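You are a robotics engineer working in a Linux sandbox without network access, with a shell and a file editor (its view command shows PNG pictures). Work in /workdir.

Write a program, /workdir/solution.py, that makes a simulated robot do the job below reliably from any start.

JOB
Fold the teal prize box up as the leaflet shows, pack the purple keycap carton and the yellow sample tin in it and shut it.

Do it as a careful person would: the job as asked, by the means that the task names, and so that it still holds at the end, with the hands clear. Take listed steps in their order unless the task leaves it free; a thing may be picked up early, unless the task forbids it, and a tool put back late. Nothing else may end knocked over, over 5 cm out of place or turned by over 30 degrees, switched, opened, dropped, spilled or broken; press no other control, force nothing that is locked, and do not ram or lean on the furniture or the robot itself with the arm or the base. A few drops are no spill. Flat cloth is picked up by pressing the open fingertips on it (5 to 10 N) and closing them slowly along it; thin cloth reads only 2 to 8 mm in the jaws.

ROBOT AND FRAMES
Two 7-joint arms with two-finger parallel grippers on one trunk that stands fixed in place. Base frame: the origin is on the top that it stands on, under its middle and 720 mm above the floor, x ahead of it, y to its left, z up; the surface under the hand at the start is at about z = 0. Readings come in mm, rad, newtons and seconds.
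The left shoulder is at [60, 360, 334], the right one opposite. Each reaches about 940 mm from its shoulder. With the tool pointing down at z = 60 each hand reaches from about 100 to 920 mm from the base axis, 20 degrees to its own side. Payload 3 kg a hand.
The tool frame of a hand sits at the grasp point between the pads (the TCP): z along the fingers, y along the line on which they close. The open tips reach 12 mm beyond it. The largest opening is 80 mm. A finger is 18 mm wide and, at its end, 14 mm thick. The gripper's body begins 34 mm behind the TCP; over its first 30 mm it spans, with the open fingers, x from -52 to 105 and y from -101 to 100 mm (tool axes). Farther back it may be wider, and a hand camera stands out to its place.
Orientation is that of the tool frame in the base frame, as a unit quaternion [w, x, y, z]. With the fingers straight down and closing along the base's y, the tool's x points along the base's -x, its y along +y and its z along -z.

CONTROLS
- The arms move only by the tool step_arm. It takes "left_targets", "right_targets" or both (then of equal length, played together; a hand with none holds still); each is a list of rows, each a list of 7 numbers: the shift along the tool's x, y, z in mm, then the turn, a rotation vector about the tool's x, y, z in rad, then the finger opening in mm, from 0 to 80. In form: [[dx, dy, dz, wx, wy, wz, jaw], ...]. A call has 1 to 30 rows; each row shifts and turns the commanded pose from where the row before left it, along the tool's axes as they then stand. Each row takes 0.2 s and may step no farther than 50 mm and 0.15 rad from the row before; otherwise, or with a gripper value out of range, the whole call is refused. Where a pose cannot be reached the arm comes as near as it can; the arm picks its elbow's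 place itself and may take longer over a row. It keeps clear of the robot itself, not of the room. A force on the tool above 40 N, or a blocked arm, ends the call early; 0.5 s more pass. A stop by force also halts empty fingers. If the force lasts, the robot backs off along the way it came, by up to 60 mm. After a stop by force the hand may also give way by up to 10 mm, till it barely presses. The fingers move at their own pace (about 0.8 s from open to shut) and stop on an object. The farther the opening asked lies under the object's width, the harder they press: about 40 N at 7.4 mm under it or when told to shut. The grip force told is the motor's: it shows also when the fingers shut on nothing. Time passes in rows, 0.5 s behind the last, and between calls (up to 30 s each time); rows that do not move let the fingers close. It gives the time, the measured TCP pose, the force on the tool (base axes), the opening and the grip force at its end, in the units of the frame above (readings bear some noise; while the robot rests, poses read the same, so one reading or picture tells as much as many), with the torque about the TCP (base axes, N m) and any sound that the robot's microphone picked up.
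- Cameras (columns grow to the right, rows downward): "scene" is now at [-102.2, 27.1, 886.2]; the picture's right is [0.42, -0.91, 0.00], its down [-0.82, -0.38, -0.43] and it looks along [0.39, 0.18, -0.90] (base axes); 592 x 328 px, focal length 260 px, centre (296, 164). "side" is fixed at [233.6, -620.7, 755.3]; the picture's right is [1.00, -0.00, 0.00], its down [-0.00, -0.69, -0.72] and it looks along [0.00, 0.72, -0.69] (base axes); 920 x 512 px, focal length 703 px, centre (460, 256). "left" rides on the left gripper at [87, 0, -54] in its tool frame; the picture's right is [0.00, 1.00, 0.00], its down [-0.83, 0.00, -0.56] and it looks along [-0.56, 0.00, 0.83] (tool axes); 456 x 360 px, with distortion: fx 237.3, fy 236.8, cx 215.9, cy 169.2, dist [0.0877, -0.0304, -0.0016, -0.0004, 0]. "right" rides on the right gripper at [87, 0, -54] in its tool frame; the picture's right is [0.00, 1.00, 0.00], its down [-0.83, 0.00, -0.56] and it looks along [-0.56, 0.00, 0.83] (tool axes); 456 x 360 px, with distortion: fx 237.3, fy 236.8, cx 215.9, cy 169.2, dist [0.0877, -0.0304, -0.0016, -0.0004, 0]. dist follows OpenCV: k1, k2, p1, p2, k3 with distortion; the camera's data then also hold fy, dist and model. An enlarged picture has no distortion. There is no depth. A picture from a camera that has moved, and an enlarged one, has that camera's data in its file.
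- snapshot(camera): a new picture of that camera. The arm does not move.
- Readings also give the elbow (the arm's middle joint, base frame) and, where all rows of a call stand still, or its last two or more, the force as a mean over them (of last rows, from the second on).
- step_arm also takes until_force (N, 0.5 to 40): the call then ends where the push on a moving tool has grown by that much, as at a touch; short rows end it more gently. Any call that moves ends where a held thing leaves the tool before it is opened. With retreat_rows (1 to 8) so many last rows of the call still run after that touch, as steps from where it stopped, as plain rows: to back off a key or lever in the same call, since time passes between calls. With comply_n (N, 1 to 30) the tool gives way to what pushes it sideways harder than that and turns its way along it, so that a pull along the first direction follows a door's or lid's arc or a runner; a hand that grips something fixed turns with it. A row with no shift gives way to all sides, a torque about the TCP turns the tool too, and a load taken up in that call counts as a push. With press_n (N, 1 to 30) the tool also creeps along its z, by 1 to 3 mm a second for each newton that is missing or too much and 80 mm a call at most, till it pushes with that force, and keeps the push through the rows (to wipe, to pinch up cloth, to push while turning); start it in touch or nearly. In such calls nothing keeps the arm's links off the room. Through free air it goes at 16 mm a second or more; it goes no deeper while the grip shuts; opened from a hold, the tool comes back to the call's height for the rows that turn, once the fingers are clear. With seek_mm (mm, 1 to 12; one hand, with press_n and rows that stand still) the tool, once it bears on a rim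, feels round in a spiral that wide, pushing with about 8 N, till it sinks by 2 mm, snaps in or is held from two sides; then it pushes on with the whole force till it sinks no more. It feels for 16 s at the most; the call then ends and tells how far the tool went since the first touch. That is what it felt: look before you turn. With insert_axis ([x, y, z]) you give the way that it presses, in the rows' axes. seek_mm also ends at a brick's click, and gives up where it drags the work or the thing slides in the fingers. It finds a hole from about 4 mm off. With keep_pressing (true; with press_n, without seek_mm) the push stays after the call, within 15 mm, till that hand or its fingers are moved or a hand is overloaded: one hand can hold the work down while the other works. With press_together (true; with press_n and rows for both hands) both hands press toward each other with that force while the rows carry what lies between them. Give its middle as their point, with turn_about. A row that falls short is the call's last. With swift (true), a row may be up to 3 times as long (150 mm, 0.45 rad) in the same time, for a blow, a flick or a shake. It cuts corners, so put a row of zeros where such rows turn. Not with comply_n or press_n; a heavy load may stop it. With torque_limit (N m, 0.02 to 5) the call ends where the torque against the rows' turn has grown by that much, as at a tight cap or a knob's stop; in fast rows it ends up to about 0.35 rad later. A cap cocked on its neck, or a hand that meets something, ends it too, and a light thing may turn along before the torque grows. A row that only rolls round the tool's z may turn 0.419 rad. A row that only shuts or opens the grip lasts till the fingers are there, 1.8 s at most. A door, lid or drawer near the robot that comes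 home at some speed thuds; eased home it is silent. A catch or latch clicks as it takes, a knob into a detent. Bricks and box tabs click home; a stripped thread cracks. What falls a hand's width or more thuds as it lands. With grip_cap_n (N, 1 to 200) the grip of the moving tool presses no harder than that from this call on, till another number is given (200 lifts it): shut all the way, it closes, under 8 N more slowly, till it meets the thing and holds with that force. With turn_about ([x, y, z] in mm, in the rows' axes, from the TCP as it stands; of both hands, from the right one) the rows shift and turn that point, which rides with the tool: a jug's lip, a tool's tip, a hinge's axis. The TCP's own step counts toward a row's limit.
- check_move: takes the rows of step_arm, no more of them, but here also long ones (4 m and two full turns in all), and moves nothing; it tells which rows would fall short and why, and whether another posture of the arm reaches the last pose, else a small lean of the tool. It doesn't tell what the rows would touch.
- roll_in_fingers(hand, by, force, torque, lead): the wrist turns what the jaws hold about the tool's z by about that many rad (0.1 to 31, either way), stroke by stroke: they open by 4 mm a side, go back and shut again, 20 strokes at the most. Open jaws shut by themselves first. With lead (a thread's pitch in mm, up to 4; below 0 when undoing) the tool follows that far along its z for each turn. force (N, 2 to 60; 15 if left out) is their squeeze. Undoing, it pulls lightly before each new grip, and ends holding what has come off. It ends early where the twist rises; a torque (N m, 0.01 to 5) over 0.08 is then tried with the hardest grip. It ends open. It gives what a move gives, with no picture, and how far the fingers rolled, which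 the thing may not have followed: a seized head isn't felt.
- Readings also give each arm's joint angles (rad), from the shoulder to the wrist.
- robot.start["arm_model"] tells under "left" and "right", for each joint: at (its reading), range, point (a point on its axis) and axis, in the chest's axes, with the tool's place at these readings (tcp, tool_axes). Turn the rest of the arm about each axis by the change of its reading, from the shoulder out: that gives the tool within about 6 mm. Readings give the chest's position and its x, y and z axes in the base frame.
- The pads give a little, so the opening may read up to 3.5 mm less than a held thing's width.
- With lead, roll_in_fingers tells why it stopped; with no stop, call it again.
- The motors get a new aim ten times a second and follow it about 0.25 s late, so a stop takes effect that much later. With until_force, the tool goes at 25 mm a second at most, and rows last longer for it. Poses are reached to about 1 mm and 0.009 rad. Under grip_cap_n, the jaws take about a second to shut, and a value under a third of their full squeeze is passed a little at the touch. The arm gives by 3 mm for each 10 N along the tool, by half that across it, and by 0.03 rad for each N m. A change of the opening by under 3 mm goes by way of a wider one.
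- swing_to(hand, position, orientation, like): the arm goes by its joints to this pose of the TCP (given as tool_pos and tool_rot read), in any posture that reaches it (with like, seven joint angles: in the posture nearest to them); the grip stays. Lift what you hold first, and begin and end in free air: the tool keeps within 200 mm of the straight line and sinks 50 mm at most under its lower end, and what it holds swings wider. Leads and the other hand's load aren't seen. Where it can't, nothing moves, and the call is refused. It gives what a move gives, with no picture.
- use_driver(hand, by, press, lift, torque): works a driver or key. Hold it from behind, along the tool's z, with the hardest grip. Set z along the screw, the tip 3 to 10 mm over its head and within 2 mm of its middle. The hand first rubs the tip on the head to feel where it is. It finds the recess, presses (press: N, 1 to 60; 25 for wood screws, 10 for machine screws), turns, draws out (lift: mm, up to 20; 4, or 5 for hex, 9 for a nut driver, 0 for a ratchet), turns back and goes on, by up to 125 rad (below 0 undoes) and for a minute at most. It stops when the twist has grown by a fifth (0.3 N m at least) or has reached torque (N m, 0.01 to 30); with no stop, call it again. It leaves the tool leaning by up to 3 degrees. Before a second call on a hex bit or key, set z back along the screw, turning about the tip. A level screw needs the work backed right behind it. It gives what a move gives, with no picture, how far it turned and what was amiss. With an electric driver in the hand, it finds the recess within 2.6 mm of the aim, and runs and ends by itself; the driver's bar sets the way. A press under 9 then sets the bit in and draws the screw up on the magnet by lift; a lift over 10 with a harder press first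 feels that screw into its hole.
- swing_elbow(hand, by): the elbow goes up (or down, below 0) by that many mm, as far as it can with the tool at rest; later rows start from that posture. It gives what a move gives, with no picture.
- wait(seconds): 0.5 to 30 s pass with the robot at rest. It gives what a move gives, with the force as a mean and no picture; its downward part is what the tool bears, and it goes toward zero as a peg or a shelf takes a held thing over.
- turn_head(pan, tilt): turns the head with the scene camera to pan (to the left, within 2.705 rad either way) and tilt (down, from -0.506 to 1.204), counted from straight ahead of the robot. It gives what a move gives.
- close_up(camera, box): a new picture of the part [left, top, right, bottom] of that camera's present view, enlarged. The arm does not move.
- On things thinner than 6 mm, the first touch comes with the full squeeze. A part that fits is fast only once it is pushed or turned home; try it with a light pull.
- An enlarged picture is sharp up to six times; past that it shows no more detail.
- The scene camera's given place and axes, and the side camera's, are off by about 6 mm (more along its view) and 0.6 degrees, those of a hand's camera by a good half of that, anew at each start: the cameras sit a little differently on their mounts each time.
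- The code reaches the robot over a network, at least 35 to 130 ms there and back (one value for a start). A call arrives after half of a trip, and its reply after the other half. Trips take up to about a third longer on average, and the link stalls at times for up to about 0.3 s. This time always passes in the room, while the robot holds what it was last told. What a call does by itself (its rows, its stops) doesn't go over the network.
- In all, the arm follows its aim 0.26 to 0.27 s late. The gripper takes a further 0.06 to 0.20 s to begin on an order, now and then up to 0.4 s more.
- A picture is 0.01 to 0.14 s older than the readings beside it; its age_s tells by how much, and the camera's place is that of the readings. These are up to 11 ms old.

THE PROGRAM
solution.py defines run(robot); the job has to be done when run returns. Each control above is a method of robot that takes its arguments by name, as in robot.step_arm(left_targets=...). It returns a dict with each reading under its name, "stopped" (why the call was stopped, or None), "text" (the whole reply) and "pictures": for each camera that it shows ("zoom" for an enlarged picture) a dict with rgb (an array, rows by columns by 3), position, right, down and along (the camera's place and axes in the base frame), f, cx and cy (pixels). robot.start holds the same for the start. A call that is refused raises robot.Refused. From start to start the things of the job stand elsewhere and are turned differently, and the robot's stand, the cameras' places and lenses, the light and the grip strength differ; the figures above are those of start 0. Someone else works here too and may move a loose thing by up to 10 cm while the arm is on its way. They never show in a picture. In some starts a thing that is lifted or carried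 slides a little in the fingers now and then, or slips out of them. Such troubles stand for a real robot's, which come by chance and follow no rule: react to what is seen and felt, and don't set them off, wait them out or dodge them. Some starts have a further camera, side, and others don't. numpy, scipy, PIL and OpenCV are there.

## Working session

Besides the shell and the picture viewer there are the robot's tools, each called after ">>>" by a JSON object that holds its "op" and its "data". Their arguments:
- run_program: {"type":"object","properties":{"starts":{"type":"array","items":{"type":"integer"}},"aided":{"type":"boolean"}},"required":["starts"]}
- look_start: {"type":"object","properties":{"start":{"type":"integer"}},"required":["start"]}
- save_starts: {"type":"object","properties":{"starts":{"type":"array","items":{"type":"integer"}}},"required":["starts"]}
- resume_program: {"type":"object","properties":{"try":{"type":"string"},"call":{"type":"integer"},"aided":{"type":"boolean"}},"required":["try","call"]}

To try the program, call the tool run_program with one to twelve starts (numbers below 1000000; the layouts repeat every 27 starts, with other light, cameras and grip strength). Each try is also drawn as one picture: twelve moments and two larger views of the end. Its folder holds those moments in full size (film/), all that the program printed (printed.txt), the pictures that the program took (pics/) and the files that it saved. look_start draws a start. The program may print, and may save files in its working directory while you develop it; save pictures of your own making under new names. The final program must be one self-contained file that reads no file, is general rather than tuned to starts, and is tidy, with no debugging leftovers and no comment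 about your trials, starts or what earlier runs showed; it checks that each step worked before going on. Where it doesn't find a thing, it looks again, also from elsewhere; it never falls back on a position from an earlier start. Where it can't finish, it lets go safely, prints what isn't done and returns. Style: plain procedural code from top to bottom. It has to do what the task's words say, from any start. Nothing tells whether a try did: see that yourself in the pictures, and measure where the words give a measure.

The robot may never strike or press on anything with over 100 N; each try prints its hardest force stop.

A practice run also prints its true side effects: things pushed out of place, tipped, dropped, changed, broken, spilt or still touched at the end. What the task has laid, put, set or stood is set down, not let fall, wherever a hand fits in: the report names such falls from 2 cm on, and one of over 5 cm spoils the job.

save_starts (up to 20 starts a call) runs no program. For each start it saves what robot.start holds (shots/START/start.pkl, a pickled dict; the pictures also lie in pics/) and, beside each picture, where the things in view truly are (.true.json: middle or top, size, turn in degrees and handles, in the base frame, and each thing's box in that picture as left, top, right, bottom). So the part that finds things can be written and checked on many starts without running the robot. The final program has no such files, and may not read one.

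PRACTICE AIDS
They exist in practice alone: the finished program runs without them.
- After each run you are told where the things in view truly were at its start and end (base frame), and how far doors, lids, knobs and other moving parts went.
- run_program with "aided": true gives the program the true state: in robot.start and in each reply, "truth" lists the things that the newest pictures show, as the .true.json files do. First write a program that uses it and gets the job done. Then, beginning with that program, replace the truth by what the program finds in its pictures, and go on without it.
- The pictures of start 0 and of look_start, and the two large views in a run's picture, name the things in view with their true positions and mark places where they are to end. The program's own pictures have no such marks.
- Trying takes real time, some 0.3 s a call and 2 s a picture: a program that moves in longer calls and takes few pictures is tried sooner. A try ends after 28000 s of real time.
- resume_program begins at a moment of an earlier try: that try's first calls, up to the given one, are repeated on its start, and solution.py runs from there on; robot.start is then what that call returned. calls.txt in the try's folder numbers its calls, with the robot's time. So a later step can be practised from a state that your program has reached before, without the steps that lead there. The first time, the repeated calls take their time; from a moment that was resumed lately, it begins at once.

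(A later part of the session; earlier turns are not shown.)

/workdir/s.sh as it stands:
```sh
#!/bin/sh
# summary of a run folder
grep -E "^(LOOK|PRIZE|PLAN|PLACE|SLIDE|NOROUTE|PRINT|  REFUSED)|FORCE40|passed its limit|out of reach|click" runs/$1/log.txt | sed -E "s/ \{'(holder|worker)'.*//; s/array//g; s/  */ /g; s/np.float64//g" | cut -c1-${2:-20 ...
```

```bash
cd /workdir; ./s.sh 085_start55 170 | tail -30; echo; ./s.sh 085_start40 170 | tail -22; echo; ./s.sh 085_start61 200 | tail -40; sed -n '/^def find_route/,/^    def apart/p' src/d_plan.py
```

```text
PLACE [ 40. -80. 20.] score 9 effort 76019 room 20 free 422 good 13
SLIDE left [ 99. 203. 3.] 6 [115. 80. -80.]
LOOK 1 hover pic 8 share 1.00 len 462 moved [ 1. 1.5 -0. ] err [-0.4 1.7 -0.7] 
LOOK 2 park pic 9 share 0.91 len 1428 moved [-9.2 4.8 -1.6] err [-1.7 1.4 -0.6] 
SLIDE left [ 99. 203. 3.] 6 [120. -20. -80.]
LOOK 3 hover pic 10 share 1.00 len 476 moved [1. 0.3 0. ] err [-0.7 1.7 -0.6] 
LOOK 4 park pic 11 share 0.91 len 1498 moved [-7.1 5.8 -1.5] err [ 0. 0.5 -0.5] 
PLAN right side 8 t 111.7 [124.5 -12. -81.5]
LOOK 5 hover pic 13 share 1.00 len 1008 moved [-1.3 -2. 0.1] err [-1.2 -1.5 -0.4] 
LOOK 6 park pic 16 share 0.97 len 2716 moved [-3.6 1.5 -0.7] err [-1.2 0.5 -0.2] {'RS': (84, 85, 83.0)}
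PRINT Looking again, since there is no place where the arms could work on the box.
LOOK 7 park pic 17 share 0.92 len 1470 moved [-1.2 1.1 -0.4] err [-1.1 1.1 -0.3] 
LOOK 8 park pic 18 share 0.95 len 2982 moved [-1. 0.5 -0.4] err [-0.9 0.5 -0.3] 
LOOK 9 park pic 25 share 0.93 len 13286 moved [-0.6 0.3 -0.3] err [-0.6 0.4 -0.2] 
PRINT Not finished, since the purple keycap carton is not to be found. Not done: left side, left front ear, right front ear, left back ear, right back ear, front wall, in

LOOK 42 hover pic 77 share 0.92 len 1008 moved [-0.6 -1.9 0.6] err [-1.1 -3.2 0.7] 
LOOK 43 park pic 80 share 0.24 len 2604 moved [ 3. -4. 1.] err [ 2.3 -13.1 1.4] {'RLW': (96, 96, 95.7)}
LOOK 44 park pic 80 share 0.23 len 2604 moved [ 2.1 50.7 0.4] err [ 1. 41.5 0.8] {'RLW': (96, 96, 95.7)}
LOOK 45 park pic 81 share 0.26 len 3878 moved [ 4. -6. 1.] err [ 3.3 -15.1 1.4] {'RLW': (96, 96, 95.7)}
LOOK 46 park pic 81 share 0.47 len 3626 moved [ 1.1 33.6 2.9] err [ 0.2 24.4 3.3] {'RLW': (96, 97, 95.7)}
LOOK 47 park pic 81 share 0.55 len 3808 moved [ 2.4 33.5 0.9] err [ 1.4 24.3 1.3] {'BW': (0, 0, 23.4)}
LOOK 48 park pic 88 share 0.23 len 15008 moved [3.3 6.3 3.2] err [ 2.5 -2.9 3.6] {'RLW': (96, 97, 95.7)}
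LOOK 49 park pic 88 share 0.24 len 13510 moved [ 3. 82.1 4.3] err [ 1.6 72.9 4.7] {'RLW': (96, 96, 95.7)}
LOOK 50 park pic 97 share 0.25 len 27468 moved [ 3.3 10.8 2.8] err [2.5 1.6 3.2] {'RLW': (96, 98, 95.7)}
LOOK 51 park pic 97 share 0.22 len 24444 moved [ 4.8 90.6 4.7] err [ 3.4 81.5 5.1] {'RLW': (96, 96, 95.7)}
PRINT Looking again, since the box is not to be found.
LOOK 52 park pic 98 share 0.31 len 1638 moved [ 3.3 -5. 1.1] err [ 2.6 -14.1 1.5] 
LOOK 53 park pic 98 share 0.54 len 1484 moved [ 8.1 33.4 -0.1] err [ 7.1 24.3 0.3] 
LOOK 54 park pic 98 share 0.54 len 1652 moved [ 4.7 33.3 -0.9] err [ 3.7 24.1 -0.5] {'BW': (0, 0, 23.4)}
LOOK 55 park pic 99 share 0.27 len 3724 moved [ 3.6 -4.7 1.1] err [ 2.9 -13.8 1.5] 
LOOK 56 park pic 99 share 0.60 len 3598 moved [ 5.3 33.4 -0.7] err [ 4.3 24.2 -0.3] 
LOOK 57 park pic 99 share 0.56 len 3836 moved [ 5.2 33.4 -0.7] err [ 4.3 24.2 -0.3] {'RLW': (98, 98, 95.7)}
LOOK 58 park pic 106 share 0.21 len 14560 moved [3.7 5.5 1.1] err [ 2.9 -3.7 1.5] 
LOOK 59 park pic 106 share 0.16 len 12880 moved [-0.8 96.3 8.8] err [-2.2 87. 9.2] 
LOOK 60 park pic 115 share 0.19 len 26880 moved [4. 7.2 1.3] err [ 3.2 -2. 1.7] 
LOOK 61 park pic 115 share 0.17 len 23940 moved [-0.7 98.1 8.6] err [-2.1 88.9 9. ] 
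PRINT Not finished, since the box is not to be found. Not done: left lid wing, right lid wing, lid flap, purple keycap carton, yellow sample tin, lid.

NOROUTE left [[-1.15, -0.3, 0.0, 2.2, 0.0, 1.25, -0.5], [0.59, 0.7, 1.4, 2.77, -0.82, 1.39, 0.44], [-1.15, -0.3, 0.0, 2.2, 0.0, 1.25, -0.5]]
NOROUTE left [[-1.18, -0.3, 0.02, 2.2, 0.0, 1.25, -0.51], [0.59, 0.7, 1.4, 2.77, -0.82, 1.39, 0.44], [-1.15, -0.3, 0.0, 2.2, 0.0, 1.25, -0.5]]
PRINT yellow sample tin: the arms have no free way
LOOK 56 park pic 109 share 1.00 len 1890 moved [-0.6 -0.8 0.2] err [-0.6 -3. 0.7] 
PLAN yellow sample tin 26 t 1371.2 [ 238.1 -181.6 -9.3]
NOROUTE left [[-1.18, -0.3, 0.02, 2.2, 0.0, 1.25, -0.51], [0.42, 0.69, 1.5, 2.84, -0.88, 1.3, 0.44], [-1.15, -0.3, 0.0, 2.2, 0.0, 1.25, -0.5]]
NOROUTE left [[-1.18, -0.3, 0.02, 2.2, 0.0, 1.25, -0.51], [0.42, 0.69, 1.5, 2.84, -0.88, 1.3, 0.44], [-1.17, -0.3, 0.02, 2.2, 0.01, 1.25, -0.51]]
NOROUTE left [[-1.15, -0.3, 0.0, 2.2, 0.0, 1.25, -0.5], [0.42, 0.69, 1.5, 2.84, -0.88, 1.3, 0.44], [-1.15, -0.3, 0.0, 2.2, 0.0, 1.25, -0.5]]
NOROUTE left [[-1.18, -0.3, 0.02, 2.2, 0.0, 1.25, -0.51], [0.42, 0.69, 1.5, 2.84, -0.88, 1.3, 0.44], [-1.15, -0.3, 0.0, 2.2, 0.0, 1.25, -0.5]]
PRINT yellow sample tin: the arms have no free way
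LOOK 57 park pic 112 share 1.00 len 1876 moved [-0.2 -0.4 0.1] err [-0.6 -3.1 0.8] 
PLAN yellow sample tin 21 t 1392.7 [ 238. -181.8 -9.3]
NOROUTE left [[-1.18, -0.3, 0.02, 2.2, 0.0, 1.25, -0.51], [0.62, 0.67, 1.4, 2.78, -0.83, 1.39, 0.41], [-1.15, -0.3, 0.0, 2.2, 0.0, 1.25, -0.5]]
NOROUTE left [[-1.18, -0.3, 0.02, 2.2, 0.0, 1.25, -0.51], [0.62, 0.67, 1.4, 2.78, -0.83, 1.39, 0.41], [-1.17, -0.3, 0.02, 2.2, 0.01, 1.25, -0.51]]
 REFUSED swing left [-0.12, -1.25, 0.68, 0.75, -0.36, 1.22, -0.89] [-1.173, -0.302, 0.019, 2.203, 0.01, 1.248, -0.506] it found no way there; nothing moved
NOROUTE left [[0.02, -0.91, 0.24, 1.48, 0.06, 1.1, -0.65], [0.62, 0.67, 1.4, 2.78, -0.83, 1.39, 0.41], [-1.17, -0.3, 0.02, 2.2, 0.01, 1.25, -0.51]]
PRIZE 58 yellow sample tin score 0.61 err [-0.8 2.5 -0.5]
 REFUSED swing left [0.94, -0.17, 1.58, 1.67, -0.28, 0.93, -0.24] [-1.171, -0.304, 0.019, 2.203, 0.01, 1.248, -0.506] it found no way there; nothing moved
 REFUSED swing left [0.94, -0.17, 1.58, 1.67, -0.28, 0.93, -0.25] [-1.171, -0.304, 0.019, 2.203, 0.01, 1.248, -0.506] it found no way there; nothing moved
 REFUSED swing left [0.94, -0.17, 1.58, 1.67, -0.28, 0.93, -0.25] [-1.171, -0.302, 0.019, 2.203, 0.01, 1.248, -0.506] it found no way there; nothing moved
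 REFUSED swing left [0.95, -0.17, 1.58, 1.67, -0.28, 0.93, -0.25] [-1.171, -0.302, 0.019, 2.203, 0.01, 1.248, -0.506] it found no way there; nothing moved
PRINT yellow sample tin: the arms have no free way
 REFUSED swing left [0.95, -0.17, 1.58, 1.67, -0.28, 0.93, -0.25] [-1.171, -0.302, 0.019, 2.203, 0.01, 1.248, -0.506] it found no way there; nothing moved
 REFUSED swing left [0.95, -0.17, 1.58, 1.67, -0.28, 0.93, -0.25] [-1.171, -0.302, 0.019, 2.203, 0.01, 1.248, -0.506] it found no way there; nothing moved
 REFUSED swing left [0.95, -0.17, 1.58, 1.67, -0.28, 0.93, -0.25] [-1.171, -0.302, 0.019, 2.203, 0.01, 1.248, -0.506] it found no way there; nothing moved
 REFUSED swing left [0.95, -0.17, 1.58, 1.67, -0.28, 0.93, -0.25] [-1.171, -0.302, 0.019, 2.203, 0.01, 1.248, -0.506] it found no way there; nothing moved
 REFUSED swing left [0.95, -0.17, 1.58, 1.67, -0.28, 0.93, -0.25] [-1.171, -0.302, 0.019, 2.203, 0.01, 1.248, -0.506] it found no way there; nothing moved
 REFUSED swing left [0.95, -0.17, 1.58, 1.67, -0.28, 0.93, -0.25] [-1.171, -0.302, 0.019, 2.203, 0.01, 1.248, -0.506] it found no way there; nothing moved
 REFUSED swing left [0.95, -0.17, 1.58, 1.67, -0.28, 0.93, -0.25] [-1.171, -0.302, 0.019, 2.203, 0.01, 1.248, -0.506] it found no way there; nothing moved
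 REFUSED swing left [0.95, -0.17, 1.58, 1.67, -0.28, 0.93, -0.25] [-1.171, -0.302, 0.019, 2.203, 0.01, 1.248, -0.506] it found no way there; nothing moved
PRINT Looking again, since the arms have no free way.
 REFUSED swing left [0.95, -0.17, 1.58, 1.67, -0.28, 0.93, -0.25] [-1.171, -0.302, 0.019, 2.203, 0.01, 1.248, -0.506] it found no way there; nothing moved
 REFUSED swing left [0.95, -0.17, 1.58, 1.67, -0.28, 0.93, -0.25] [-1.171, -0.302, 0.019, 2.203, 0.01, 1.248, -0.506] it found no way there; nothing moved
 REFUSED swing left [0.95, -0.17, 1.58, 1.67, -0.28, 0.93, -0.25] [-1.171, -0.302, 0.019, 2.203, 0.01, 1.248, -0.506] it found no way there; nothing moved
 REFUSED swing left [0.95, -0.17, 1.58, 1.67, -0.28, 0.93, -0.25] [-1.171, -0.302, 0.019, 2.203, 0.01, 1.248, -0.506] it found no way there; nothing moved
 REFUSED swing left [0.95, -0.17, 1.58, 1.67, -0.28, 0.93, -0.25] [-1.171, -0.302, 0.019, 2.203, 0.01, 1.248, -0.506] it found no way there; nothing moved
 REFUSED swing left [0.95, -0.17, 1.58, 1.67, -0.28, 0.93, -0.25] [-1.171, -0.302, 0.019, 2.203, 0.01, 1.248, -0.506] it found no way there; nothing moved
 REFUSED swing left [0.95, -0.17, 1.58, 1.67, -0.28, 0.93, -0.25] [-1.171, -0.302, 0.019, 2.203, 0.01, 1.248, -0.506] it found no way there; nothing moved
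 REFUSED swing left [0.95, -0.17, 1.58, 1.67, -0.28, 0.93, -0.25] [-1.171, -0.302, 0.019, 2.203, 0.01, 1.248, -0.506] it found no way there; nothing moved
PRINT Not finished, since the arms have no free way. Not done: yellow sample tin, lid.
def find_route(hand, start, goal, other):
    """Postures that take an arm and its load from start to goal, clear of the things, the box and the other arm; or None.

    Routes grow from both ends toward random postures until two of them meet.
    """
    case = hand, start, goal, other  #D
    other = chain(OTHER[hand], other)[2]
    if ball_gap(chain(hand, goal)[2], other) < 2:
        return None
    box = rim_points(state['bends'])
    box = np.vstack([placed(state['pose'], box[box[:, 2] > 70][::2]), -999 * UP])
    random, ends = state['random'], np.array([start, goal])

    def room_of(q):
        room, balls = freedom(hand, q, by_joints=True)
        if hand not in free_hands():
            p, R = chain(hand, q)[:2]
            prize = p[..., None, :] + state['held']['corners'] @ R.swapaxes(-1, -2)
            room = np.min([room, lookup(state['space'], prize).min(-1) - 10, prize[..., 2].min(-1) - 55,
                           ball_gap(prize, other, THIN), ball_gap(prize, box, THIN, THIN)], 0)
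        return np.min([room, ball_gap(balls, other), (balls[..., 2] - RADII).min(-1) - 62, ball_gap(balls, box, RADII, THIN)], 0)

    def advance(a, b):
        q = np.linspace(a, b, int(np.abs(b - a).max() / 0.09) + 6, axis=1)
        wanted = np.minimum((room_of(ends) - 3 + 60 * np.abs(q[..., None, :] - ends).max(-1)).min(-1), 25) - attempt / 3
        count = np.cumprod(room_of(q) > wanted, 1).sum(1)
        return q[np.arange(len(q)), np.maximum(count - 2, 0) + (count == q.shape[1])], count == q.shape[1]

    def apart(a, b):
```

```bash
cd /workdir; cat src/e_steps.py
```

```text
# ---------------------------------------------------------------- what each step asks of the two hands

U, V = np.eye(3)[:2]
HOLD_JAW = 76.
LEAN = 20.
LID_JAW = 56.
ROLL_JAW = 58.
SLIP = 4.
GRIP_HEIGHT = 6.
SPRUNG_LID = {'back wall': 42., 'lid': 40.}
HOLDS = [(lean, shift, skew) for lean in (0, 10, -10, 20, -20, 30, -30, -38, -45) for shift in (0, 14, -14, 26, -26)
         for skew in (0, 13, -13, 26, -26)]
SLANTS = [turned(UP, facing) @ tool(U, lean * U) @ turned(U, roll)
          for facing in range(0, 360, 45) for lean in range(-45, 46, 15) for roll in (0, 18, -18)]


def hovering(p, R, height=None):
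    return np.append(p[:2], max(height or HOVER, p[2] + 45)), R


def about(name, point, angle):
    """A point turned about a wall's crease, the way that the wall folds."""
    part = PANELS[name]
    return part['hinge'] + turned(part['axis'], angle) @ (point - part['hinge'])


def leaning_to(away, leans):
    return [tool(sign * away, away * lean) for sign in (1, -1) for lean in leans]


def holder_options(spots, axes, bends, jaw=HOLD_JAW, cost=0.):
    """Ways to press the card onto the table with the fingertips, at these spots and with these tool axes.

    Once the back wall is creased, the lid stands in the air: the fingers rock it down, and the tray rises meanwhile.
    """
    options, height = [], hover_over(bends)
    for spot in spots:
        raised = bends.get('back wall', 0.) * (spot[1] > 77)
        F, t = panel_frames(bends)['lid' if raised else 'floor']
        walls, spot = (rim_points(bends) - t) @ F, spot + 3 * UP
        for R in axes:
            p = tip_at(spot, R, jaw)
            if body_gap(p, R, walls, jaw) > 2 and body_gap(tip_at(spot, F.T @ R, jaw), F.T @ R, walls) > -8:
                contact = spot + (p - tip_at(spot, R, jaw, V)) * V
                arc = [p + about('back wall', contact, angle) - contact for angle in np.arange(raised + 10, 5, -5)] if raised else []
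                options.append({'keys': [hovering((arc + [p])[0], R, height), (p, R)], 'spot': spot, 'arc': arc, 'jaw': jaw,
                                'cost': cost + np.degrees(np.arccos(-R[2, 2] * 0.9999)) / 6})
    return options


def hover_over(bends):
    return max(HOVER, rim_points(bends)[:, 2].max() + 35)


def against(part, angle, R, lap):
    """Tool position that puts the closed fingertips behind a panel that stands at this angle, lap below its edge."""
    out = part['out']
    lean = np.degrees(np.arcsin(-R[:, 2] @ out))
    ray, back = (turned(part['axis'], angle) @ d for d in (out, -UP))
    edge = part['hinge'] + part['reach'] * ray + 1.5 * back
    corner = edge + lap * (R[:, 2] if angle < 90 - lean else -ray)
    half = PAD[::-1] @ np.abs(part['axis'] @ R[:, :2])
    corner = corner + back * max(0, 2 * half * np.sin(np.radians(angle + lean - 180)))
    return corner - TIP * R[:, 2] + half * np.cross(part['axis'], R[:, 2])


def flat_step(name, peak, bends):
    """Lift a flat panel by its edge and push it over. Its neighbour is held down well inside its far edge, or it would tip."""
    part = PANELS[name]
    out, side = part['out'], part['axis']
    middle = part['hinge'] * [1, 1, 0] + (16 * V if 'wing' in name else 0)
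    part = dict(part, hinge=middle + 1.5 * UP)
    far = middle + out * ((PANELS[part['parent']]['outline'] - middle) @ out).min()

    def steady(options):
        corners = [option['keys'][1][0] + tip_corners(option['keys'][1][1], option['jaw']) for option in options]
        levers = [((each[each[:, 2] < 4] - far) @ out).max() for each in corners]
        return [dict(option, cost=option['cost'] + max(36 - lever, 0) / 3) for option, lever in zip(options, levers) if lever > 21]

    usual = holder_options([far + out * d for d in (14, 30, 44, 62)], leaning_to(-out, (0, 15, 28, 42)), bends)
    spare = holder_options([far + out * d + shift * side for d in (22, 40) for shift in (0, 30, -30)], SLANTS, bends, 0., 6.)
    workers = []
    for facing in (out, -out):
        upright, leaning = tool(facing), tool(facing, out * LEAN)
        p = tip_at(middle + out * (part['reach'] + 6), upright, toward=-out)
        keys = [hovering(p, upright, hover_over(bends)), (p, upright), (against(part, 50, upright, 0) - 5 * out, upright), (against(part, 25, leaning, 10), leaning),
                (against(part, peak, leaning, 15), leaning)]
        workers.append({'keys': keys, 'spot': middle - 70 * out, 'name': name, 'out': out, 'part': part, 'peak': peak})
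    return {'holder': steady(usual), 'spare holder': steady(spare), 'worker': workers}


def far_holders(bends, toward):
    """Ways to hold the sheet by its lid end (toward 1) or its front end (toward -1)."""
    options = []
    for v in ((150, 200, 250) if toward > 0 else (-150, -172)):
        options += holder_options([v * V], leaning_to(toward * V, (0, 15, 30)), bends)
        for sign in (1, -1):
            for u in (0, 55) if toward > 0 else ():
                options += holder_options([max(v, 185) * V + sign * u * U], leaning_to(sign * U, (0, 25)), bends)
    return options


def on_ear(name, angle, facing, side=83.):
    """Tool pose that has an ear between the fingers when it stands at this angle."""
    ear = PANELS[name]
    wall = PANELS[ear['parent']]
    F, t = panel_frames({ear['parent']: side, name: angle})[name]
    x, z = facing * ear['out'], -wall['out']
    return F @ (131 * wall['out'] + 114 * ear['out'] + 1.5 * UP) + t, F @ np.column_stack([x, np.cross(z, x), z])


def ear_step(name, bends):
    workers = []
    for facing in (1, -1):
        keys = [on_ear(name, angle, facing) for angle in (*np.linspace(bends.get(name, 0.), 148, 4), 90)]
        workers.append({'keys': [hovering(*keys[0]), *keys, hovering(*keys[-1])], 'spot': np.zeros(3), 'name': name,
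                        'facing': facing, 'jaw': 44})
    return {'holder': far_holders(bends, -PANELS[name]['out'][1]), 'worker': workers}


def tipped(name, p, R, angle):
    """A tool pose that rides with the tray as it tips onto a wall."""
    return about(name, p, -angle), turned(PANELS[name]['axis'], -angle) @ R


def tip_step(name, peak, grips, bends):
    """One hand holds the tray by a side and tips it over the crease of its front or back wall, which the table then bends.

    The front wall is too short for that, so the other hand holds it down.
    """
    out, walls = PANELS[name]['out'], rim_points(bends)
    swept = np.array([about(name, point, -angle) for point in walls for angle in (5, peak / 2, peak)])
    step = {'worker': [], 'raised': np.vstack([swept[::4], rim_points({name: 15})])}
    for cost, (v, lean) in enumerate(grips):
        for sign in (1, -1):
            for facing in (V, -V):
                p, R = np.array([sign * 89.5, v, 47.]), tool(facing, -lean * out)
                keys = [tipped(name, p, R, angle) for angle in np.linspace(0, peak, 4)]
                if body_gap(p, R, walls) > 2 and body_gap(*keys[-1], PANELS[name]['rim']) > 12:
                    step['worker'].append({'keys': [hovering(p, R), *keys], 'spot': 130 * out, 'jaw': 44, 'name': name, 'peak': peak, 'cost': cost})
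    if name == 'front wall':
        step['holder'] = [option for option in holder_options([-118 * V], leaning_to(-V, (18, 24, 32, 42)), bends, 10.)
                          if body_gap(*option['keys'][1], swept) > 0]
    return step


def behind_inner_wall(front, inner):
    """Where a fingertip's corner pushes on the inner wall when the front wall and the inner wall stand at these angles to the table."""
    F, t = panel_frames({'front wall': front, 'wall top': 0.7 * (inner - front), 'inner wall': 0.3 * (inner - front)})['inner wall']
    along = np.interp(inner, [80, 100, 120, 165], [48.7, 33.7, 33.7, 52])
    return F @ [0, -136.3 - along, 0] + t - np.interp(inner, [80, 100], [15, 0]) * UP


def pusher(corner):
    """Tool position that puts the outer corner of the open hand's leading finger at a point."""
    return corner + TIP * UP - (PAD[1] + ROLL_JAW / 2) * V


def astride_front(angle, lean, jaw, facing):
    """Tool pose with one open finger behind the front wall, which stands at this angle, and the other over the inner wall."""
    R = tool(facing * U, -lean * V)
    return against(PANELS['front wall'], angle, R, 10) + (PAD[1] + jaw / 2) * np.cross(U, R[:, 2]), R


def is_creased(bends):
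    return bends.get('wall top', 0) + bends.get('inner wall', 0) > 80


def roll_step(bends):
    """One hand holds a side upright by pinching it, while the other rolls the front wall up and the inner wall over the ears.

    That hand first pushes the other side upright, since the ear of a leaning side stands high and catches in the creases.
    An inner wall that has been folded before is too limp to raise the front wall by, so that is then pushed itself.
    """
    front, bend = bends['front wall'] - 6, bends.get('wall top', 0) + bends.get('inner wall', 0)
    workers, holders = [], []
    for facing in (1, -1):
        R = tool(facing * U)
        if is_creased(bends):
            way = [astride_front(angle, 30, 80, facing) for angle in np.linspace(max(front, 20), 90, 20)]
        else:
            way = [(angle, angle + bend + min(angle - front, 28) / 2) for angle in np.arange(front, 90, 3.5)]
            way += [(90, inner) for inner in np.arange(way[-1][1] + 3, 183, 3)]
            way = [(pusher(behind_inner_wall(angle, min(inner, 180))), R) for angle, inner in way]
        way.insert(0, (way[0][0] - 12 * V, way[0][1]))
        for sign in (1, -1):
            keys = [(p + sign * 60 * U, S) for p, S in (way[0], way[len(way) // 2], way[-1], (np.array([0, -73, 22]), R))]
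            nudge = [np.array([sign * u, -73., z]) for u, z in ((122, HOVER), (122, 52), (100.5, 52))]
            start = hovering(*keys[0], max(hover_over(bends) - 20, HOVER))
            workers.append({'keys': [start, *[(p, R) for p in nudge], start, *keys, hovering(*keys[-1])], 'nudge': nudge,
                            'spot': sign * 45 * U - 55 * V, 'jaw': 80 if is_creased(bends) else ROLL_JAW,
                            'shift': sign * 60 * U, 'way': way, 'facing': facing})
            for lean in (0, 15, 30):
                p, S = np.array([sign * 89.5, 54, 45.]), tool(facing * V, lean * V)
                holders.append({'keys': [hovering(p, S), (p, S)], 'spot': np.zeros(3), 'pinch': True, 'jaw': 44, 'press': 20, 'cost': lean / 6})
    return {'holder': holders, 'worker': workers}


def on_prize(bottom, facing, lean, shift, skew):
    """Tool pose on a prize whose length lies along v, gripped this far from its middle toward the camera."""
    R = turned(UP, skew) @ tool(facing * V, facing * lean * V)
    return tip_at(bottom + facing * shift * V + GRIP_HEIGHT * UP, R), R


def best_pick(name, holds, least):
    """The best way for a hand to take a prize with one of these holds, if it scores enough."""
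    pose = state['prizes'][name]
    tops = np.vstack([CELLS[cells_within(other, PRIZES[each]['size'])] + 24 * UP for each, other in state['prizes'].items()])
    options = []
    for lean, shift, skew in holds:
        for facing in (1, -1):
            p, R = on_prize(7 * UP, facing, lean, shift, skew)
            if body_gap(placed(pose, p), pose_axes(pose) @ R, tops) > 8:
                options.append({'keys': [(p + 62 * UP, R), (p, R)], 'spot': np.zeros(3), 'hold': (lean, shift, skew),
                                'jaw': 80 if skew else 70, 'cost': abs(lean) / 2.5 + abs(shift) / 6 + abs(skew) / 2})
    update_map(with_prizes=False)
    score, plan = assignments({'worker': options}, pose[None])[0]
    update_map()
    return plan['worker'] if score > least else None


def box_places(name, hold):
    walls = rim_points(state['bends'])
    poses = [on_prize(np.array([PRIZES[name]['across'], 4, 3.]), facing, *hold) for facing in (1, -1)]
    return [{'keys': [(p + 105 * UP, R), (p, R)], 'spot': np.zeros(3)} for p, R in poses
            if not hold[2] and min(body_gap(p + lift * UP, R, walls) for lift in (10, 25, 40)) > 0]


def table_places(name, hold):
    spots = POSES[::2, ::2, ::4].reshape(-1, 3) - state['pose'] * UP
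    flat = spots * [1, 1, 0]
    room = np.min([lookup(state['ground'], flat), lookup(state['table'], flat), lookup(state['space'], flat + 150 * UP) - 90,
                   lookup(signed_distance(cells_under_box()), flat) - 15], 0)
    spots[:, :2] = ((flat - state['pose'] * [1, 1, 0]) @ pose_axes(state['pose']))[:, :2]
    cost = np.linalg.norm((flat - state['prizes'][name])[:, :2], axis=1) / 60 + np.clip(90 - room, 0, None)
    p, R = on_prize(np.zeros(3), 1, *hold)
    return [{'keys': [(placed(spots[i], p + 105 * UP), pose_axes(spots[i]) @ R), (placed(spots[i], p), pose_axes(spots[i]) @ R)],
             'spot': np.zeros(3), 'cost': cost[i] - cost.min()} for i in np.argsort(cost)[:150]]


def put_step(name):
    """Putting a prize into the box. If no grip that suits the box gets at it, it is first put on a free spot of the table."""
    pick = state['held'] or best_pick(name, [hold for hold in HOLDS if box_places(name, hold)], 5) or best_pick(name, HOLDS, -50)
    if not pick:
        raise Trouble('no hand can get at the %s' % name)
    return {'worker': box_places(name, pick['hold']) or table_places(name, pick['hold']), 'hands': (pick['hand'],), 'pick': pick}


def on_lid(back, lid, R, lap):
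    """Tool position that puts the closed fingertips behind the lid, lap from its front edge, at these folding angles."""
    part = PANELS['lid']
    return against(dict(part, hinge=about('back wall', part['hinge'], back)), back + lid, R, lap)


def astride_lid(lid, R, jaw=LID_JAW):
    """Tool position with one open finger on the lid, which stands at this angle, and the other behind the back wall.

    With a wider jaw, the latter stands off the wall.
    """
    across = np.cross(R[:, 2], U) * np.sign(np.cross(R[:, 2], U)[2])
    middle = (78 + SLIP) * V + LID_JAW / 2 * across * V
    edges = middle + np.outer([LID_JAW / 2, LID_JAW / 2 + PAD[1]], across)
    heights = 54.6 + (76.5 - edges[:, 1]) / np.tan(np.radians(lid)) + 1.5 / np.sin(np.radians(lid))
    return middle + UP * (heights - edges[:, 2]).max() - TIP * R[:, 2] - (jaw - LID_JAW) / 2 * across


def on_flap(lid, flap, R, down):
    """Tool position that puts the fingertips' upper edge on the outside of the flap, this far down from its crease."""
    F, t = panel_frames({'back wall': 90, 'lid': lid, 'lid flap': flap})['lid flap']
    return F @ [0, 272.7 + down, 0] + t - TIP * R[:, 2] + PAD[0] * R[:, 0] + SLIP * V


def lid_step(bends):
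    """One hand holds the front wall down and then steers the flap, while the other pushes the lid over.

    A lid whose own crease is still flat is raised by its edge. One that has been bent before stands up, and is met from behind.
    """
    workers, holders, raised, fresh = [], [], bends.get('back wall', 0.), bends.get('lid', 0) < 15
    for facing in (U, -U):
        R = tool(facing, 36 * V)

        def behind(total):
            back = np.interp(total, [raised, max(raised + 1, 85), 115], [raised, max(raised, 77), 89])
            return np.maximum(on_lid(back, total - back, R, np.interp(total, [60, 100], [10, 30])), [-np.inf, -np.inf, 40])

        if fresh:
            approach = [behind(raised) + 25 * V + 30 * UP, behind(raised) + 14 * V, behind(raised) + 6 * V]
            way = [behind(total) for total in np.linspace(raised, 120, 25)]
        else:
            approach = [astride_lid(44, R, 80) + (175 if raised + bends['lid'] < 155 else 15) * V]
            way = list(np.linspace(approach[0], astride_lid(44, R, 80), 25))
        keys = [(p, R) for p in (approach[0], way[0], way[-2], astride_lid(92, R))]
        workers.append({'keys': [hovering(approach[0], R, hover_over(bends)), *keys], 'spot': np.zeros(3),
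                        'jaw': 0 if fresh else 80, 'approach': approach, 'way': way, 'fresh': fresh})
    R = tool(-V, -36 * V)
    for u in (0, 22, -22):
        p = tip_at(np.array([u, -66, 55.]), R, 56, V)
        keys = [(point, R) for point in (p, p + [0, -55, 12], p + [0, -55, 65], on_flap(60, 55, R, 28) + u * U)]
        holders.append({'keys': [hovering(p, R), *keys], 'spot': np.zeros(3), 'arc': [], 'jaw': 56, 'press': 14, 'cost': abs(u) / 10})
    return {'holder': holders, 'worker': workers}


# ---------------------------------------------------------------- where the box can go

def pose_distance(a, b):
    return np.sqrt(((a - b)[..., :2] ** 2).sum(-1) + (200 * wrapped((a - b)[..., 2])) ** 2)


def box_room(least, bends):
    """Gap between the box and the things around, the robot's stand and the table's edge."""
    rim = rim_points(bends)
    return np.min([least(state['ground'], rim), least(state['table'], PANELS['floor']['outline'] * 0.6 + 25 * V),
                   least(state['stand'], np.vstack([rim[rim[:, 2] > 4][::2], np.zeros(3)]))], 0)


def room_at(poses, bends):
    return box_room(lambda field, points: lookup(field, placed(poses, points)).min(-1), bends)


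def grips(bends, tilts=(0, 24, -24)):
    """Ways to pinch a wall that stands up and is not under the lid, as a handle to slide the box by."""
    walls, lid = rim_points(bends), rim_points(bends, [name for name in PANELS if 'lid' not in name])
    options = []
    for name, far in (('left side', 40), ('right side', 40), ('front wall', 50)):
        if not 70 <= bends.get(name, 0) < 125 or name == 'front wall' and not is_done('inner wall'):
            continue
        part, (F, t) = PANELS[name], panel_frames({name: max(bends[name], 90)})[name]
        lean = -part['out'] * max(bends[name] - 90, 0)
        for shift in (0, far, -far):
            point = part['hinge'] + part['out'] * (part['reach'] - 9) + shift * np.abs(part['axis'])
            p = F @ point + t + (3.4 * V if name == 'front wall' else 0)
            for facing, tilt in [(sign * part['axis'], tilt) for sign in (1, -1) for tilt in tilts]:
                R = tool(facing, lean) @ turned(V, tilt)
                if min(body_gap(p, R, walls), *[body_gap(p + lift * UP, R, lid, 40) for lift in (0, 40)]) > 2:
                    options.append({'keys': [hovering(p, R), (p, R)], 'spot': np.zeros(3), 'name': name,
                                    'cost': abs(shift) / 20 + abs(tilt) / 4})
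    return options or pressing_grips(bends)


def is_flat():
    return any('name' not in option for option in grips(state['bends']))


def pressing_grips(bends):
    """Ways to drag the flat sheet by pressing on one of its small panels, which turn best under the fingers."""
    options = []
    for u, v, jaw, cost in ((99, 203, 76, 0), (116, 102, 26, 8), (116, -102, 26, 8), (116, 0, 76, 20)):
        for spot in [np.array([sign * u, v, 3.]) for sign, word in ((1, 'right'), (-1, 'left')) if bends.get(word + ' side', 0) < 10]:
            for facing, lean in ((U, 0), (-U, 0), (U, 20), (-U, 20), (U, -25), (-U, -25)):
                R = tool(facing, facing * lean)
                p = tip_at(spot, R, jaw)
                options.append({'keys': [hovering(p, R), (p, R)], 'spot': spot, 'jaw': jaw, 'cost': cost + abs(lean) / 8})
    return options


def pose_graph(bends):
    """Effort of sliding the box from its pose to each pose of the grid, the way back from each, and the room there."""
    if not grips(bends, (0,)):
        raise Trouble('the box has no wall free to be slid by')
    room = box_room(least_over_grid, bends)
    reach = (np.hypot(CELLS[..., 0] - SHOULDER[0], np.abs(CELLS[..., 1]) + SHOULDER[1]) - 200) / 5
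    handles = [np.minimum(least_over_grid(state['space'][..., 9] - 36, p + BALLS[6][2:9, :3] * [1, 1, 0] @ R.T),
                          least_over_grid(reach, p[None])) for p, R in (option['keys'][1] for option in grips(bends, (0,)))]
    price = 1 + np.clip(20 - room, 0, None) ** 2 / 40 + 3 * np.clip(4 - room, 0, None) + np.clip(12 - np.max(handles, 0), 0, None)
    index = np.arange(room.size).reshape(room.shape)
    least = min(room_at(state['pose'], bends), 0) - 15
    links = []
    for shift in np.argwhere(np.ones((3, 3, 3)))[14:] - 1:
        target = np.roll(index, -shift, (0, 1, 2))
        inside = (np.abs(POSES.reshape(-1, 3)[target] - POSES)[..., :2].max(-1) < 30) & (np.minimum(room, room.flat[target]) > least)
        length = np.linalg.norm(shift * [20, 20, 35])
        links.append((length * (price + price.flat[target])[inside] / 2, index[inside], target[inside]))
    apart = pose_distance(POSES, state['pose'])
    near = apart < 42
    links.append((apart[near] * price[near] + 1e-3, np.full(near.sum(), room.size), index[near]))
    weight, a, b = map(np.concatenate, zip(*links))
    graph = sparse.csr_matrix((weight, (a, b)), shape=(room.size + 1,) * 2)
    effort, before = csgraph.dijkstra(graph, directed=False, indices=room.size, return_predecessors=True)
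    return effort[:-1], before[:-1], room.ravel()


def way_to(goal, before):
    """A smoothed row of poses from the box's pose to a pose of the grid."""
    way = []
    while goal < len(before):
        way.insert(0, POSES.reshape(-1, 3)[goal])
        goal = before[goal]
    way = np.array([state['pose'], *way])
    way[:, 2] = np.unwrap(way[:, 2])
    way[1:-1] = (way[:-2] + 2 * way[1:-1] + way[2:]) / 4
    return way
```

```bash
cd /workdir; ./s.sh 085_start55 170 | head -20; ls runs/085_start55 | head -30; ls -d runs/*_start1 runs/*_start28 runs/*_start55; for r in $(ls -d runs/*_start1 runs/*_start28 | tail -3); do echo $r; ./s.sh $(basename $r) 150 | grep -E "^(PLACE|SLIDE|PLAN|PRINT)" | head -14; done
```

```text
PLACE [ 40. -80. 20.] score 9 effort 76019 room 20 free 422 good 13
SLIDE left [ 99. 203. 3.] 6 [115. 80. -80.]
LOOK 1 hover pic 8 share 1.00 len 462 moved [ 1. 1.5 -0. ] err [-0.4 1.7 -0.7] 
LOOK 2 park pic 9 share 0.91 len 1428 moved [-9.2 4.8 -1.6] err [-1.7 1.4 -0.6] 
SLIDE left [ 99. 203. 3.] 6 [120. -20. -80.]
LOOK 3 hover pic 10 share 1.00 len 476 moved [1. 0.3 0. ] err [-0.7 1.7 -0.6] 
LOOK 4 park pic 11 share 0.91 len 1498 moved [-7.1 5.8 -1.5] err [ 0. 0.5 -0.5] 
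PLAN right side 8 t 111.7 [124.5 -12. -81.5]
LOOK 5 hover pic 13 share 1.00 len 1008 moved [-1.3 -2. 0.1] err [-1.2 -1.5 -0.4] 
LOOK 6 park pic 16 share 0.97 len 2716 moved [-3.6 1.5 -0.7] err [-1.2 0.5 -0.2] {'RS': (84, 85, 83.0)}
PRINT Looking again, since there is no place where the arms could work on the box.
LOOK 7 park pic 17 share 0.92 len 1470 moved [-1.2 1.1 -0.4] err [-1.1 1.1 -0.3] 
LOOK 8 park pic 18 share 0.95 len 2982 moved [-1. 0.5 -0.4] err [-0.9 0.5 -0.3] 
LOOK 9 park pic 25 share 0.93 len 13286 moved [-0.6 0.3 -0.3] err [-0.6 0.4 -0.2] 
PRINT Not finished, since the purple keycap carton is not to be found. Not done: left side, left front ear, right front ear, left back ear, right back ear, front wall, in
calls.txt
film
film.png
full.txt
log.txt
look001.pkl
look002.pkl
look003.pkl
look004.pkl
look005.pkl
look006.pkl
look007.pkl
look008.pkl
look009.pkl
pics
printed.txt
solution.py
runs/058_start1
runs/075_start1
runs/076_start28
runs/080_start28
runs/081_start28
runs/085_start55
runs/076_start28
PLACE [240. 40. -20.] score 19 effort 296 room 20 free 6892 good 22
SLIDE left [ 99. 203. 3.] 6 [200. 80. -40.]
PLAN right side 8 t 91.3 [178.4 101. -49.3]
PLACE [300. 100. 40.] score 19 effort 343 room 25 free 4445 good 20
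SLIDE right right side 10 [300. 100. 40.]
PLAN left side 21 t 200.4 [298.2 99.3 39.9]
PLAN left back ear 20 t 272.9 [299.8 97.6 39.9]
PLACE [300. 160. -10.] score 22 effort 190 room 40 free 2988 good 341
SLIDE left right side 6 [300. 160. -10.]
PLAN right back ear 22 t 392.2 [301.7 156.2 -9.7]
PLAN left front ear 21 t 451.5 [299.1 156.9 -9.8]
PLAN right front ear 21 t 522.7 [298.9 159.3 -9.9]
PLAN front wall 12 t 587.4 [299.7 159.3 -9.7]
PLAN inner wall 19 t 645.4 [299.8 159.9 -9.9]
runs/080_start28
PLACE [220. 20. -20.] score 18 effort 299 room 20 free 6896 good 21
SLIDE left [ 99. 203. 3.] 6 [180. 60. -40.]
PLAN right side 11 t 85.9 [159.5 87.6 -50.1]
PLACE [300. 100. 40.] score 19 effort 354 room 25 free 4452 good 16
SLIDE right right side 10 [300. 100. 40.]
PLAN left side 21 t 185.0 [298. 100.2 40.1]
PLAN left back ear 20 t 257.1 [299.4 98.9 40.2]
PLACE [320. 60. 0.] score 22 effort 155 room 40 free 3004 good 316
SLIDE left right side 5 [320. 60. 0.]
PLAN right front ear 22 t 402.2 [319.5 61.1 0.1]
PLAN right back ear 20 t 459.7 [319.7 60.3 0.4]
PLAN left front ear 19 t 520.4 [319.6 58.9 -0.1]
PLAN front wall 13 t 636.9 [320.3 58.8 0.1]
PLACE [320. 160. 30.] score 22 effort 159 room 25 free 2914 good 38
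runs/081_start28
PLACE [240. 40. -30.] score 19 effort 279 room 30 free 6893 good 22
SLIDE left [ 99. 203. 3.] 6 [200. 80. -47.5]
PLAN right side 10 t 87.1 [188.7 82.3 -50.3]
PLACE [320. 40. 20.] score 20 effort 295 room 16 free 4446 good 18
SLIDE left right side 8 [320. 40. 20.]
PLAN left side 21 t 184.8 [318.5 40.8 20.1]
PLAN right back ear 21 t 257.4 [320.1 38.9 20.1]
PLACE [300. 80. 10.] score 20 effort 66 room 60 free 3037 good 326
SLIDE left right side 3 [300. 80. 10.]
PLAN right front ear 19 t 353.1 [299.3 78.2 10. ]
PLAN left back ear 13 t 418.3 [300. 77.2 10.3]
PLAN left front ear 12 t 529.9 [299.9 77.9 10.2]
PLACE [300. 140. 140.] score 19 effort 480 room 25 free 3642 good 36
SLIDE right left side 14 [300. 140. 140.]
```

```bash
cd /workdir; ls runs/085_start40; grep -n "^PLAN" runs/085_start40/log.txt | cut -c1-330 | tail -4; sed -n '/^PLAN right lid wing/,/^LOOK 43/p' runs/085_start40/log.txt | grep -v "swing dq" | sed -E 's/array//g; s/  */ /g' | cut -c1-220
```

```text
calls.txt
film
film.png
full.txt
log.txt
look001.pkl
look002.pkl
look003.pkl
look004.pkl
look005.pkl
look006.pkl
look007.pkl
look008.pkl
look009.pkl
look010.pkl
look011.pkl
look012.pkl
look013.pkl
look014.pkl
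look015.pkl
look016.pkl
look017.pkl
look018.pkl
look019.pkl
look020.pkl
look021.pkl
look022.pkl
look023.pkl
look024.pkl
look025.pkl
look026.pkl
look027.pkl
look028.pkl
look029.pkl
look030.pkl
look031.pkl
look032.pkl
look033.pkl
look034.pkl
look035.pkl
look036.pkl
look037.pkl
look038.pkl
look039.pkl
look040.pkl
look041.pkl
look042.pkl
look043.pkl
look044.pkl
look045.pkl
look046.pkl
look047.pkl
look048.pkl
look049.pkl
look050.pkl
look051.pkl
look052.pkl
look053.pkl
look054.pkl
look055.pkl
look056.pkl
look057.pkl
look058.pkl
look059.pkl
look060.pkl
look061.pkl
pics
printed.txt
solution.py
320:PLAN front wall 10 t 580.5 [ 279.9 -158.6 -159.7] {'holder': ('left', array([   0., -118.,    3.]), array([0. , 0.9, 0.4]), array([ 0. ,  0.4, -0.9])), 'worker': ('right', array([   0., -130.,    0.]), array([ 0. ,  0.9, -0.4]), array([ 0. , -0.4, -0.9]))}
380:PLAN inner wall 21 t 672.0 [ 299.7 -218.4 -169.9] {'holder': ('right', array([0., 0., 0.]), array([0., 1., 0.]), array([ 0.,  0., -1.])), 'worker': ('left', array([ 45., -55.,   0.]), array([1., 0., 0.]), array([ 0.,  0., -1.]))}
447:PLAN back wall 14 t 768.5 [ 301.7 -220.  -169.5] {'worker': ('right', array([  0., 130.,   0.]), array([0. , 0.9, 0.4]), array([ 0. ,  0.4, -0.9]))}
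499:PLAN right lid wing 18 t 840.1 [ 185.7 -139.6  -89.9] {'holder': ('left', array([-63., 216.,   3.]), array([0.7, 0.7, 0. ]), array([ 0.,  0., -1.])), 'worker': ('right', array([ 15., 216.,   0.]), array([1., 0., 0.]), array([ 0.,  0., -1.]))}
PLAN right lid wing 18 t 840.1 [ 185.7 -139.6 -89.9] {'holder': ('left', ([-63., 216., 3.]), ([0.7, 0.7, 0. ]), ([ 0., 0., -1.])), 'worker': ('right', ([ 15., 216., 0.]), ([1., 0., 0.]), ([ 0., 0., -1.]))}
 t858 l [-63. 192.7 139.3] e [ 0. -0.2 -0.2] F [0.1 0.8 1.2] j 0.0 
 t859 r [143.3 215.5 121.5] e [0.2 0. 0. ] F [ 0.7 -0.1 0.7] j 0.1 
LOOK 42 hover pic 77 share 0.92 len 1008 moved [-0.6 -1.9 0.6] err [-1.1 -3.2 0.7] 
 t862 l [-61.6 216. 19.2] e [1.4 0.5 0. ] F [-0.4 -0.3 0.2] j 0.0 
 > rocked BW=24 FW=90 IW=90 LBE=84 LFE=90 LS=90 L=-1 LF=1 RBE=84 RFE=90 RS=89 WT=89 @[[193, -140, 29], -90, 21] 
 t864 l [-62.3 214.9 15.5] e [0. 0. 0.] F [-0.6 -0.7 0.6] j 0.0 STOP row 8 (left hand): the force on the tool changed by as much 
 t866 l [-62. 215.2 15.1] e [ 1. -0.3 0. ] F [-8.5 -7.8 25.4] j 0.0 
 t867 r [144.4 215.3 35. ] e [ 1.3 -0.2 -0.2] F [ 0.5 -1.3 0.2] j 0.1 
 t868 r [143.8 215.3 14.8] e [ 0.7 -0.2 -0.4] F [0. 0.2 0. ] j 0.1 
 t870 r [142.6 215. 12.8] e [ 0.5 -0.5 -0.6] F [0.9 0.2 0.3] j 0.1 
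 t871 r [141.4 215.1 13.2] e [0. 0. 0.] F [-0.4 -0.3 -0.3] j 0.1 STOP row 4 (right hand): the force on the tool changed by as muc 
 edge error 4.291409414089638
 t872 r [141.1 215.1 13.2] e [ 6.2 -0.4 -0.1] F [17.1 -1.2 1.3] j 0.1 
 t875 r [127.4 215.4 45.2] e [ 4.6 -0.1 3. ] F [16.4 -4.7 11.6] j 0.1 
 > lifted BW=23 FW=90 IW=90 LBE=84 LFE=90 LS=90 LF=1 RBE=84 RFE=90 RLW=45 RS=89 WT=89 @[[195, -140, 32], -90, 24] 
 t877 r [146.9 214.6 32.5] e [-0.3 -0.9 -0.6] F [-0.1 0.5 -0.1] j 0.1 
 > rest BW=23 FW=90 IW=90 LBE=84 LFE=90 LS=90 LF=1 RBE=84 RFE=90 RLW=18 RS=89 WT=89 @[[195, -140, 32], -90, 24] 
 t878 r [141.5 215.4 17.6] e [-0.2 -0.1 0.2] F [-0.6 0.1 0. ] j 0.1 
 t885 r [ 67.7 216.6 23.4] e [0.6 1.1 1. ] F [2.8 1.2 2.3] j 0.1 
 t886 r [ 67.5 216.7 22.9] e [1.4 1.2 1.4] F [4.5 0.8 4.3] j 0.1 
 > peak BW=23 FW=90 IW=90 LBE=84 LFE=90 LS=90 LF=1 RBE=84 RFE=90 RLW=161 RS=89 WT=89 @[[195, -140, 32], -90, 24] 
 t895 r [112.1 215.9 38.4] e [-0.5 0.4 0. ] F [0.2 1.3 0.4] j 0.1 
 t896 r [112.2 216.3 78. ] e [-0.4 0.8 -0.4] F [-0.4 0.5 0.2] j 0.1 
 > done BW=23 FW=90 IW=90 LBE=84 LFE=90 LS=90 LF=1 RBE=84 RFE=90 RLW=96 RS=89 WT=89 @[[195, -140, 32], -90, 24] 
 t898 r [112.1 215. 121.9] e [-0.6 -0.5 0.4] F [0. 0.2 0.1] j 0.1 
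 t898 r [143.9 216.1 122.2] e [0.8 0.6 0.7] F [ 0.6 -0.2 1. ] j 0.1 
 t900 l [-63.1 192.7 84.4] e [ -0.1 -0.2 -10.1] F [ 0. 0.6 -0.6] j 0.0 
 t901 l [-62.3 190.9 129. ] e [ 0.7 -2. -10.5] F [ 0.1 -0.2 -0.2] j 0.0 
 t902 l [-63.4 194. 139.4] e [-0.4 1.1 -0.1] F [-0.1 0.4 -0.5] j 0.0 
 t902 l [-63.4 194. 139.7] e [-0.4 1.1 0.2] F [0.6 0.1 0.2] j 0.0 
LOOK 43 park pic 80 share 0.24 len 2604 moved [ 3. -4. 1.] err [ 2.3 -13.1 1.4] {'RLW': (96, 96, 95.7)}
```

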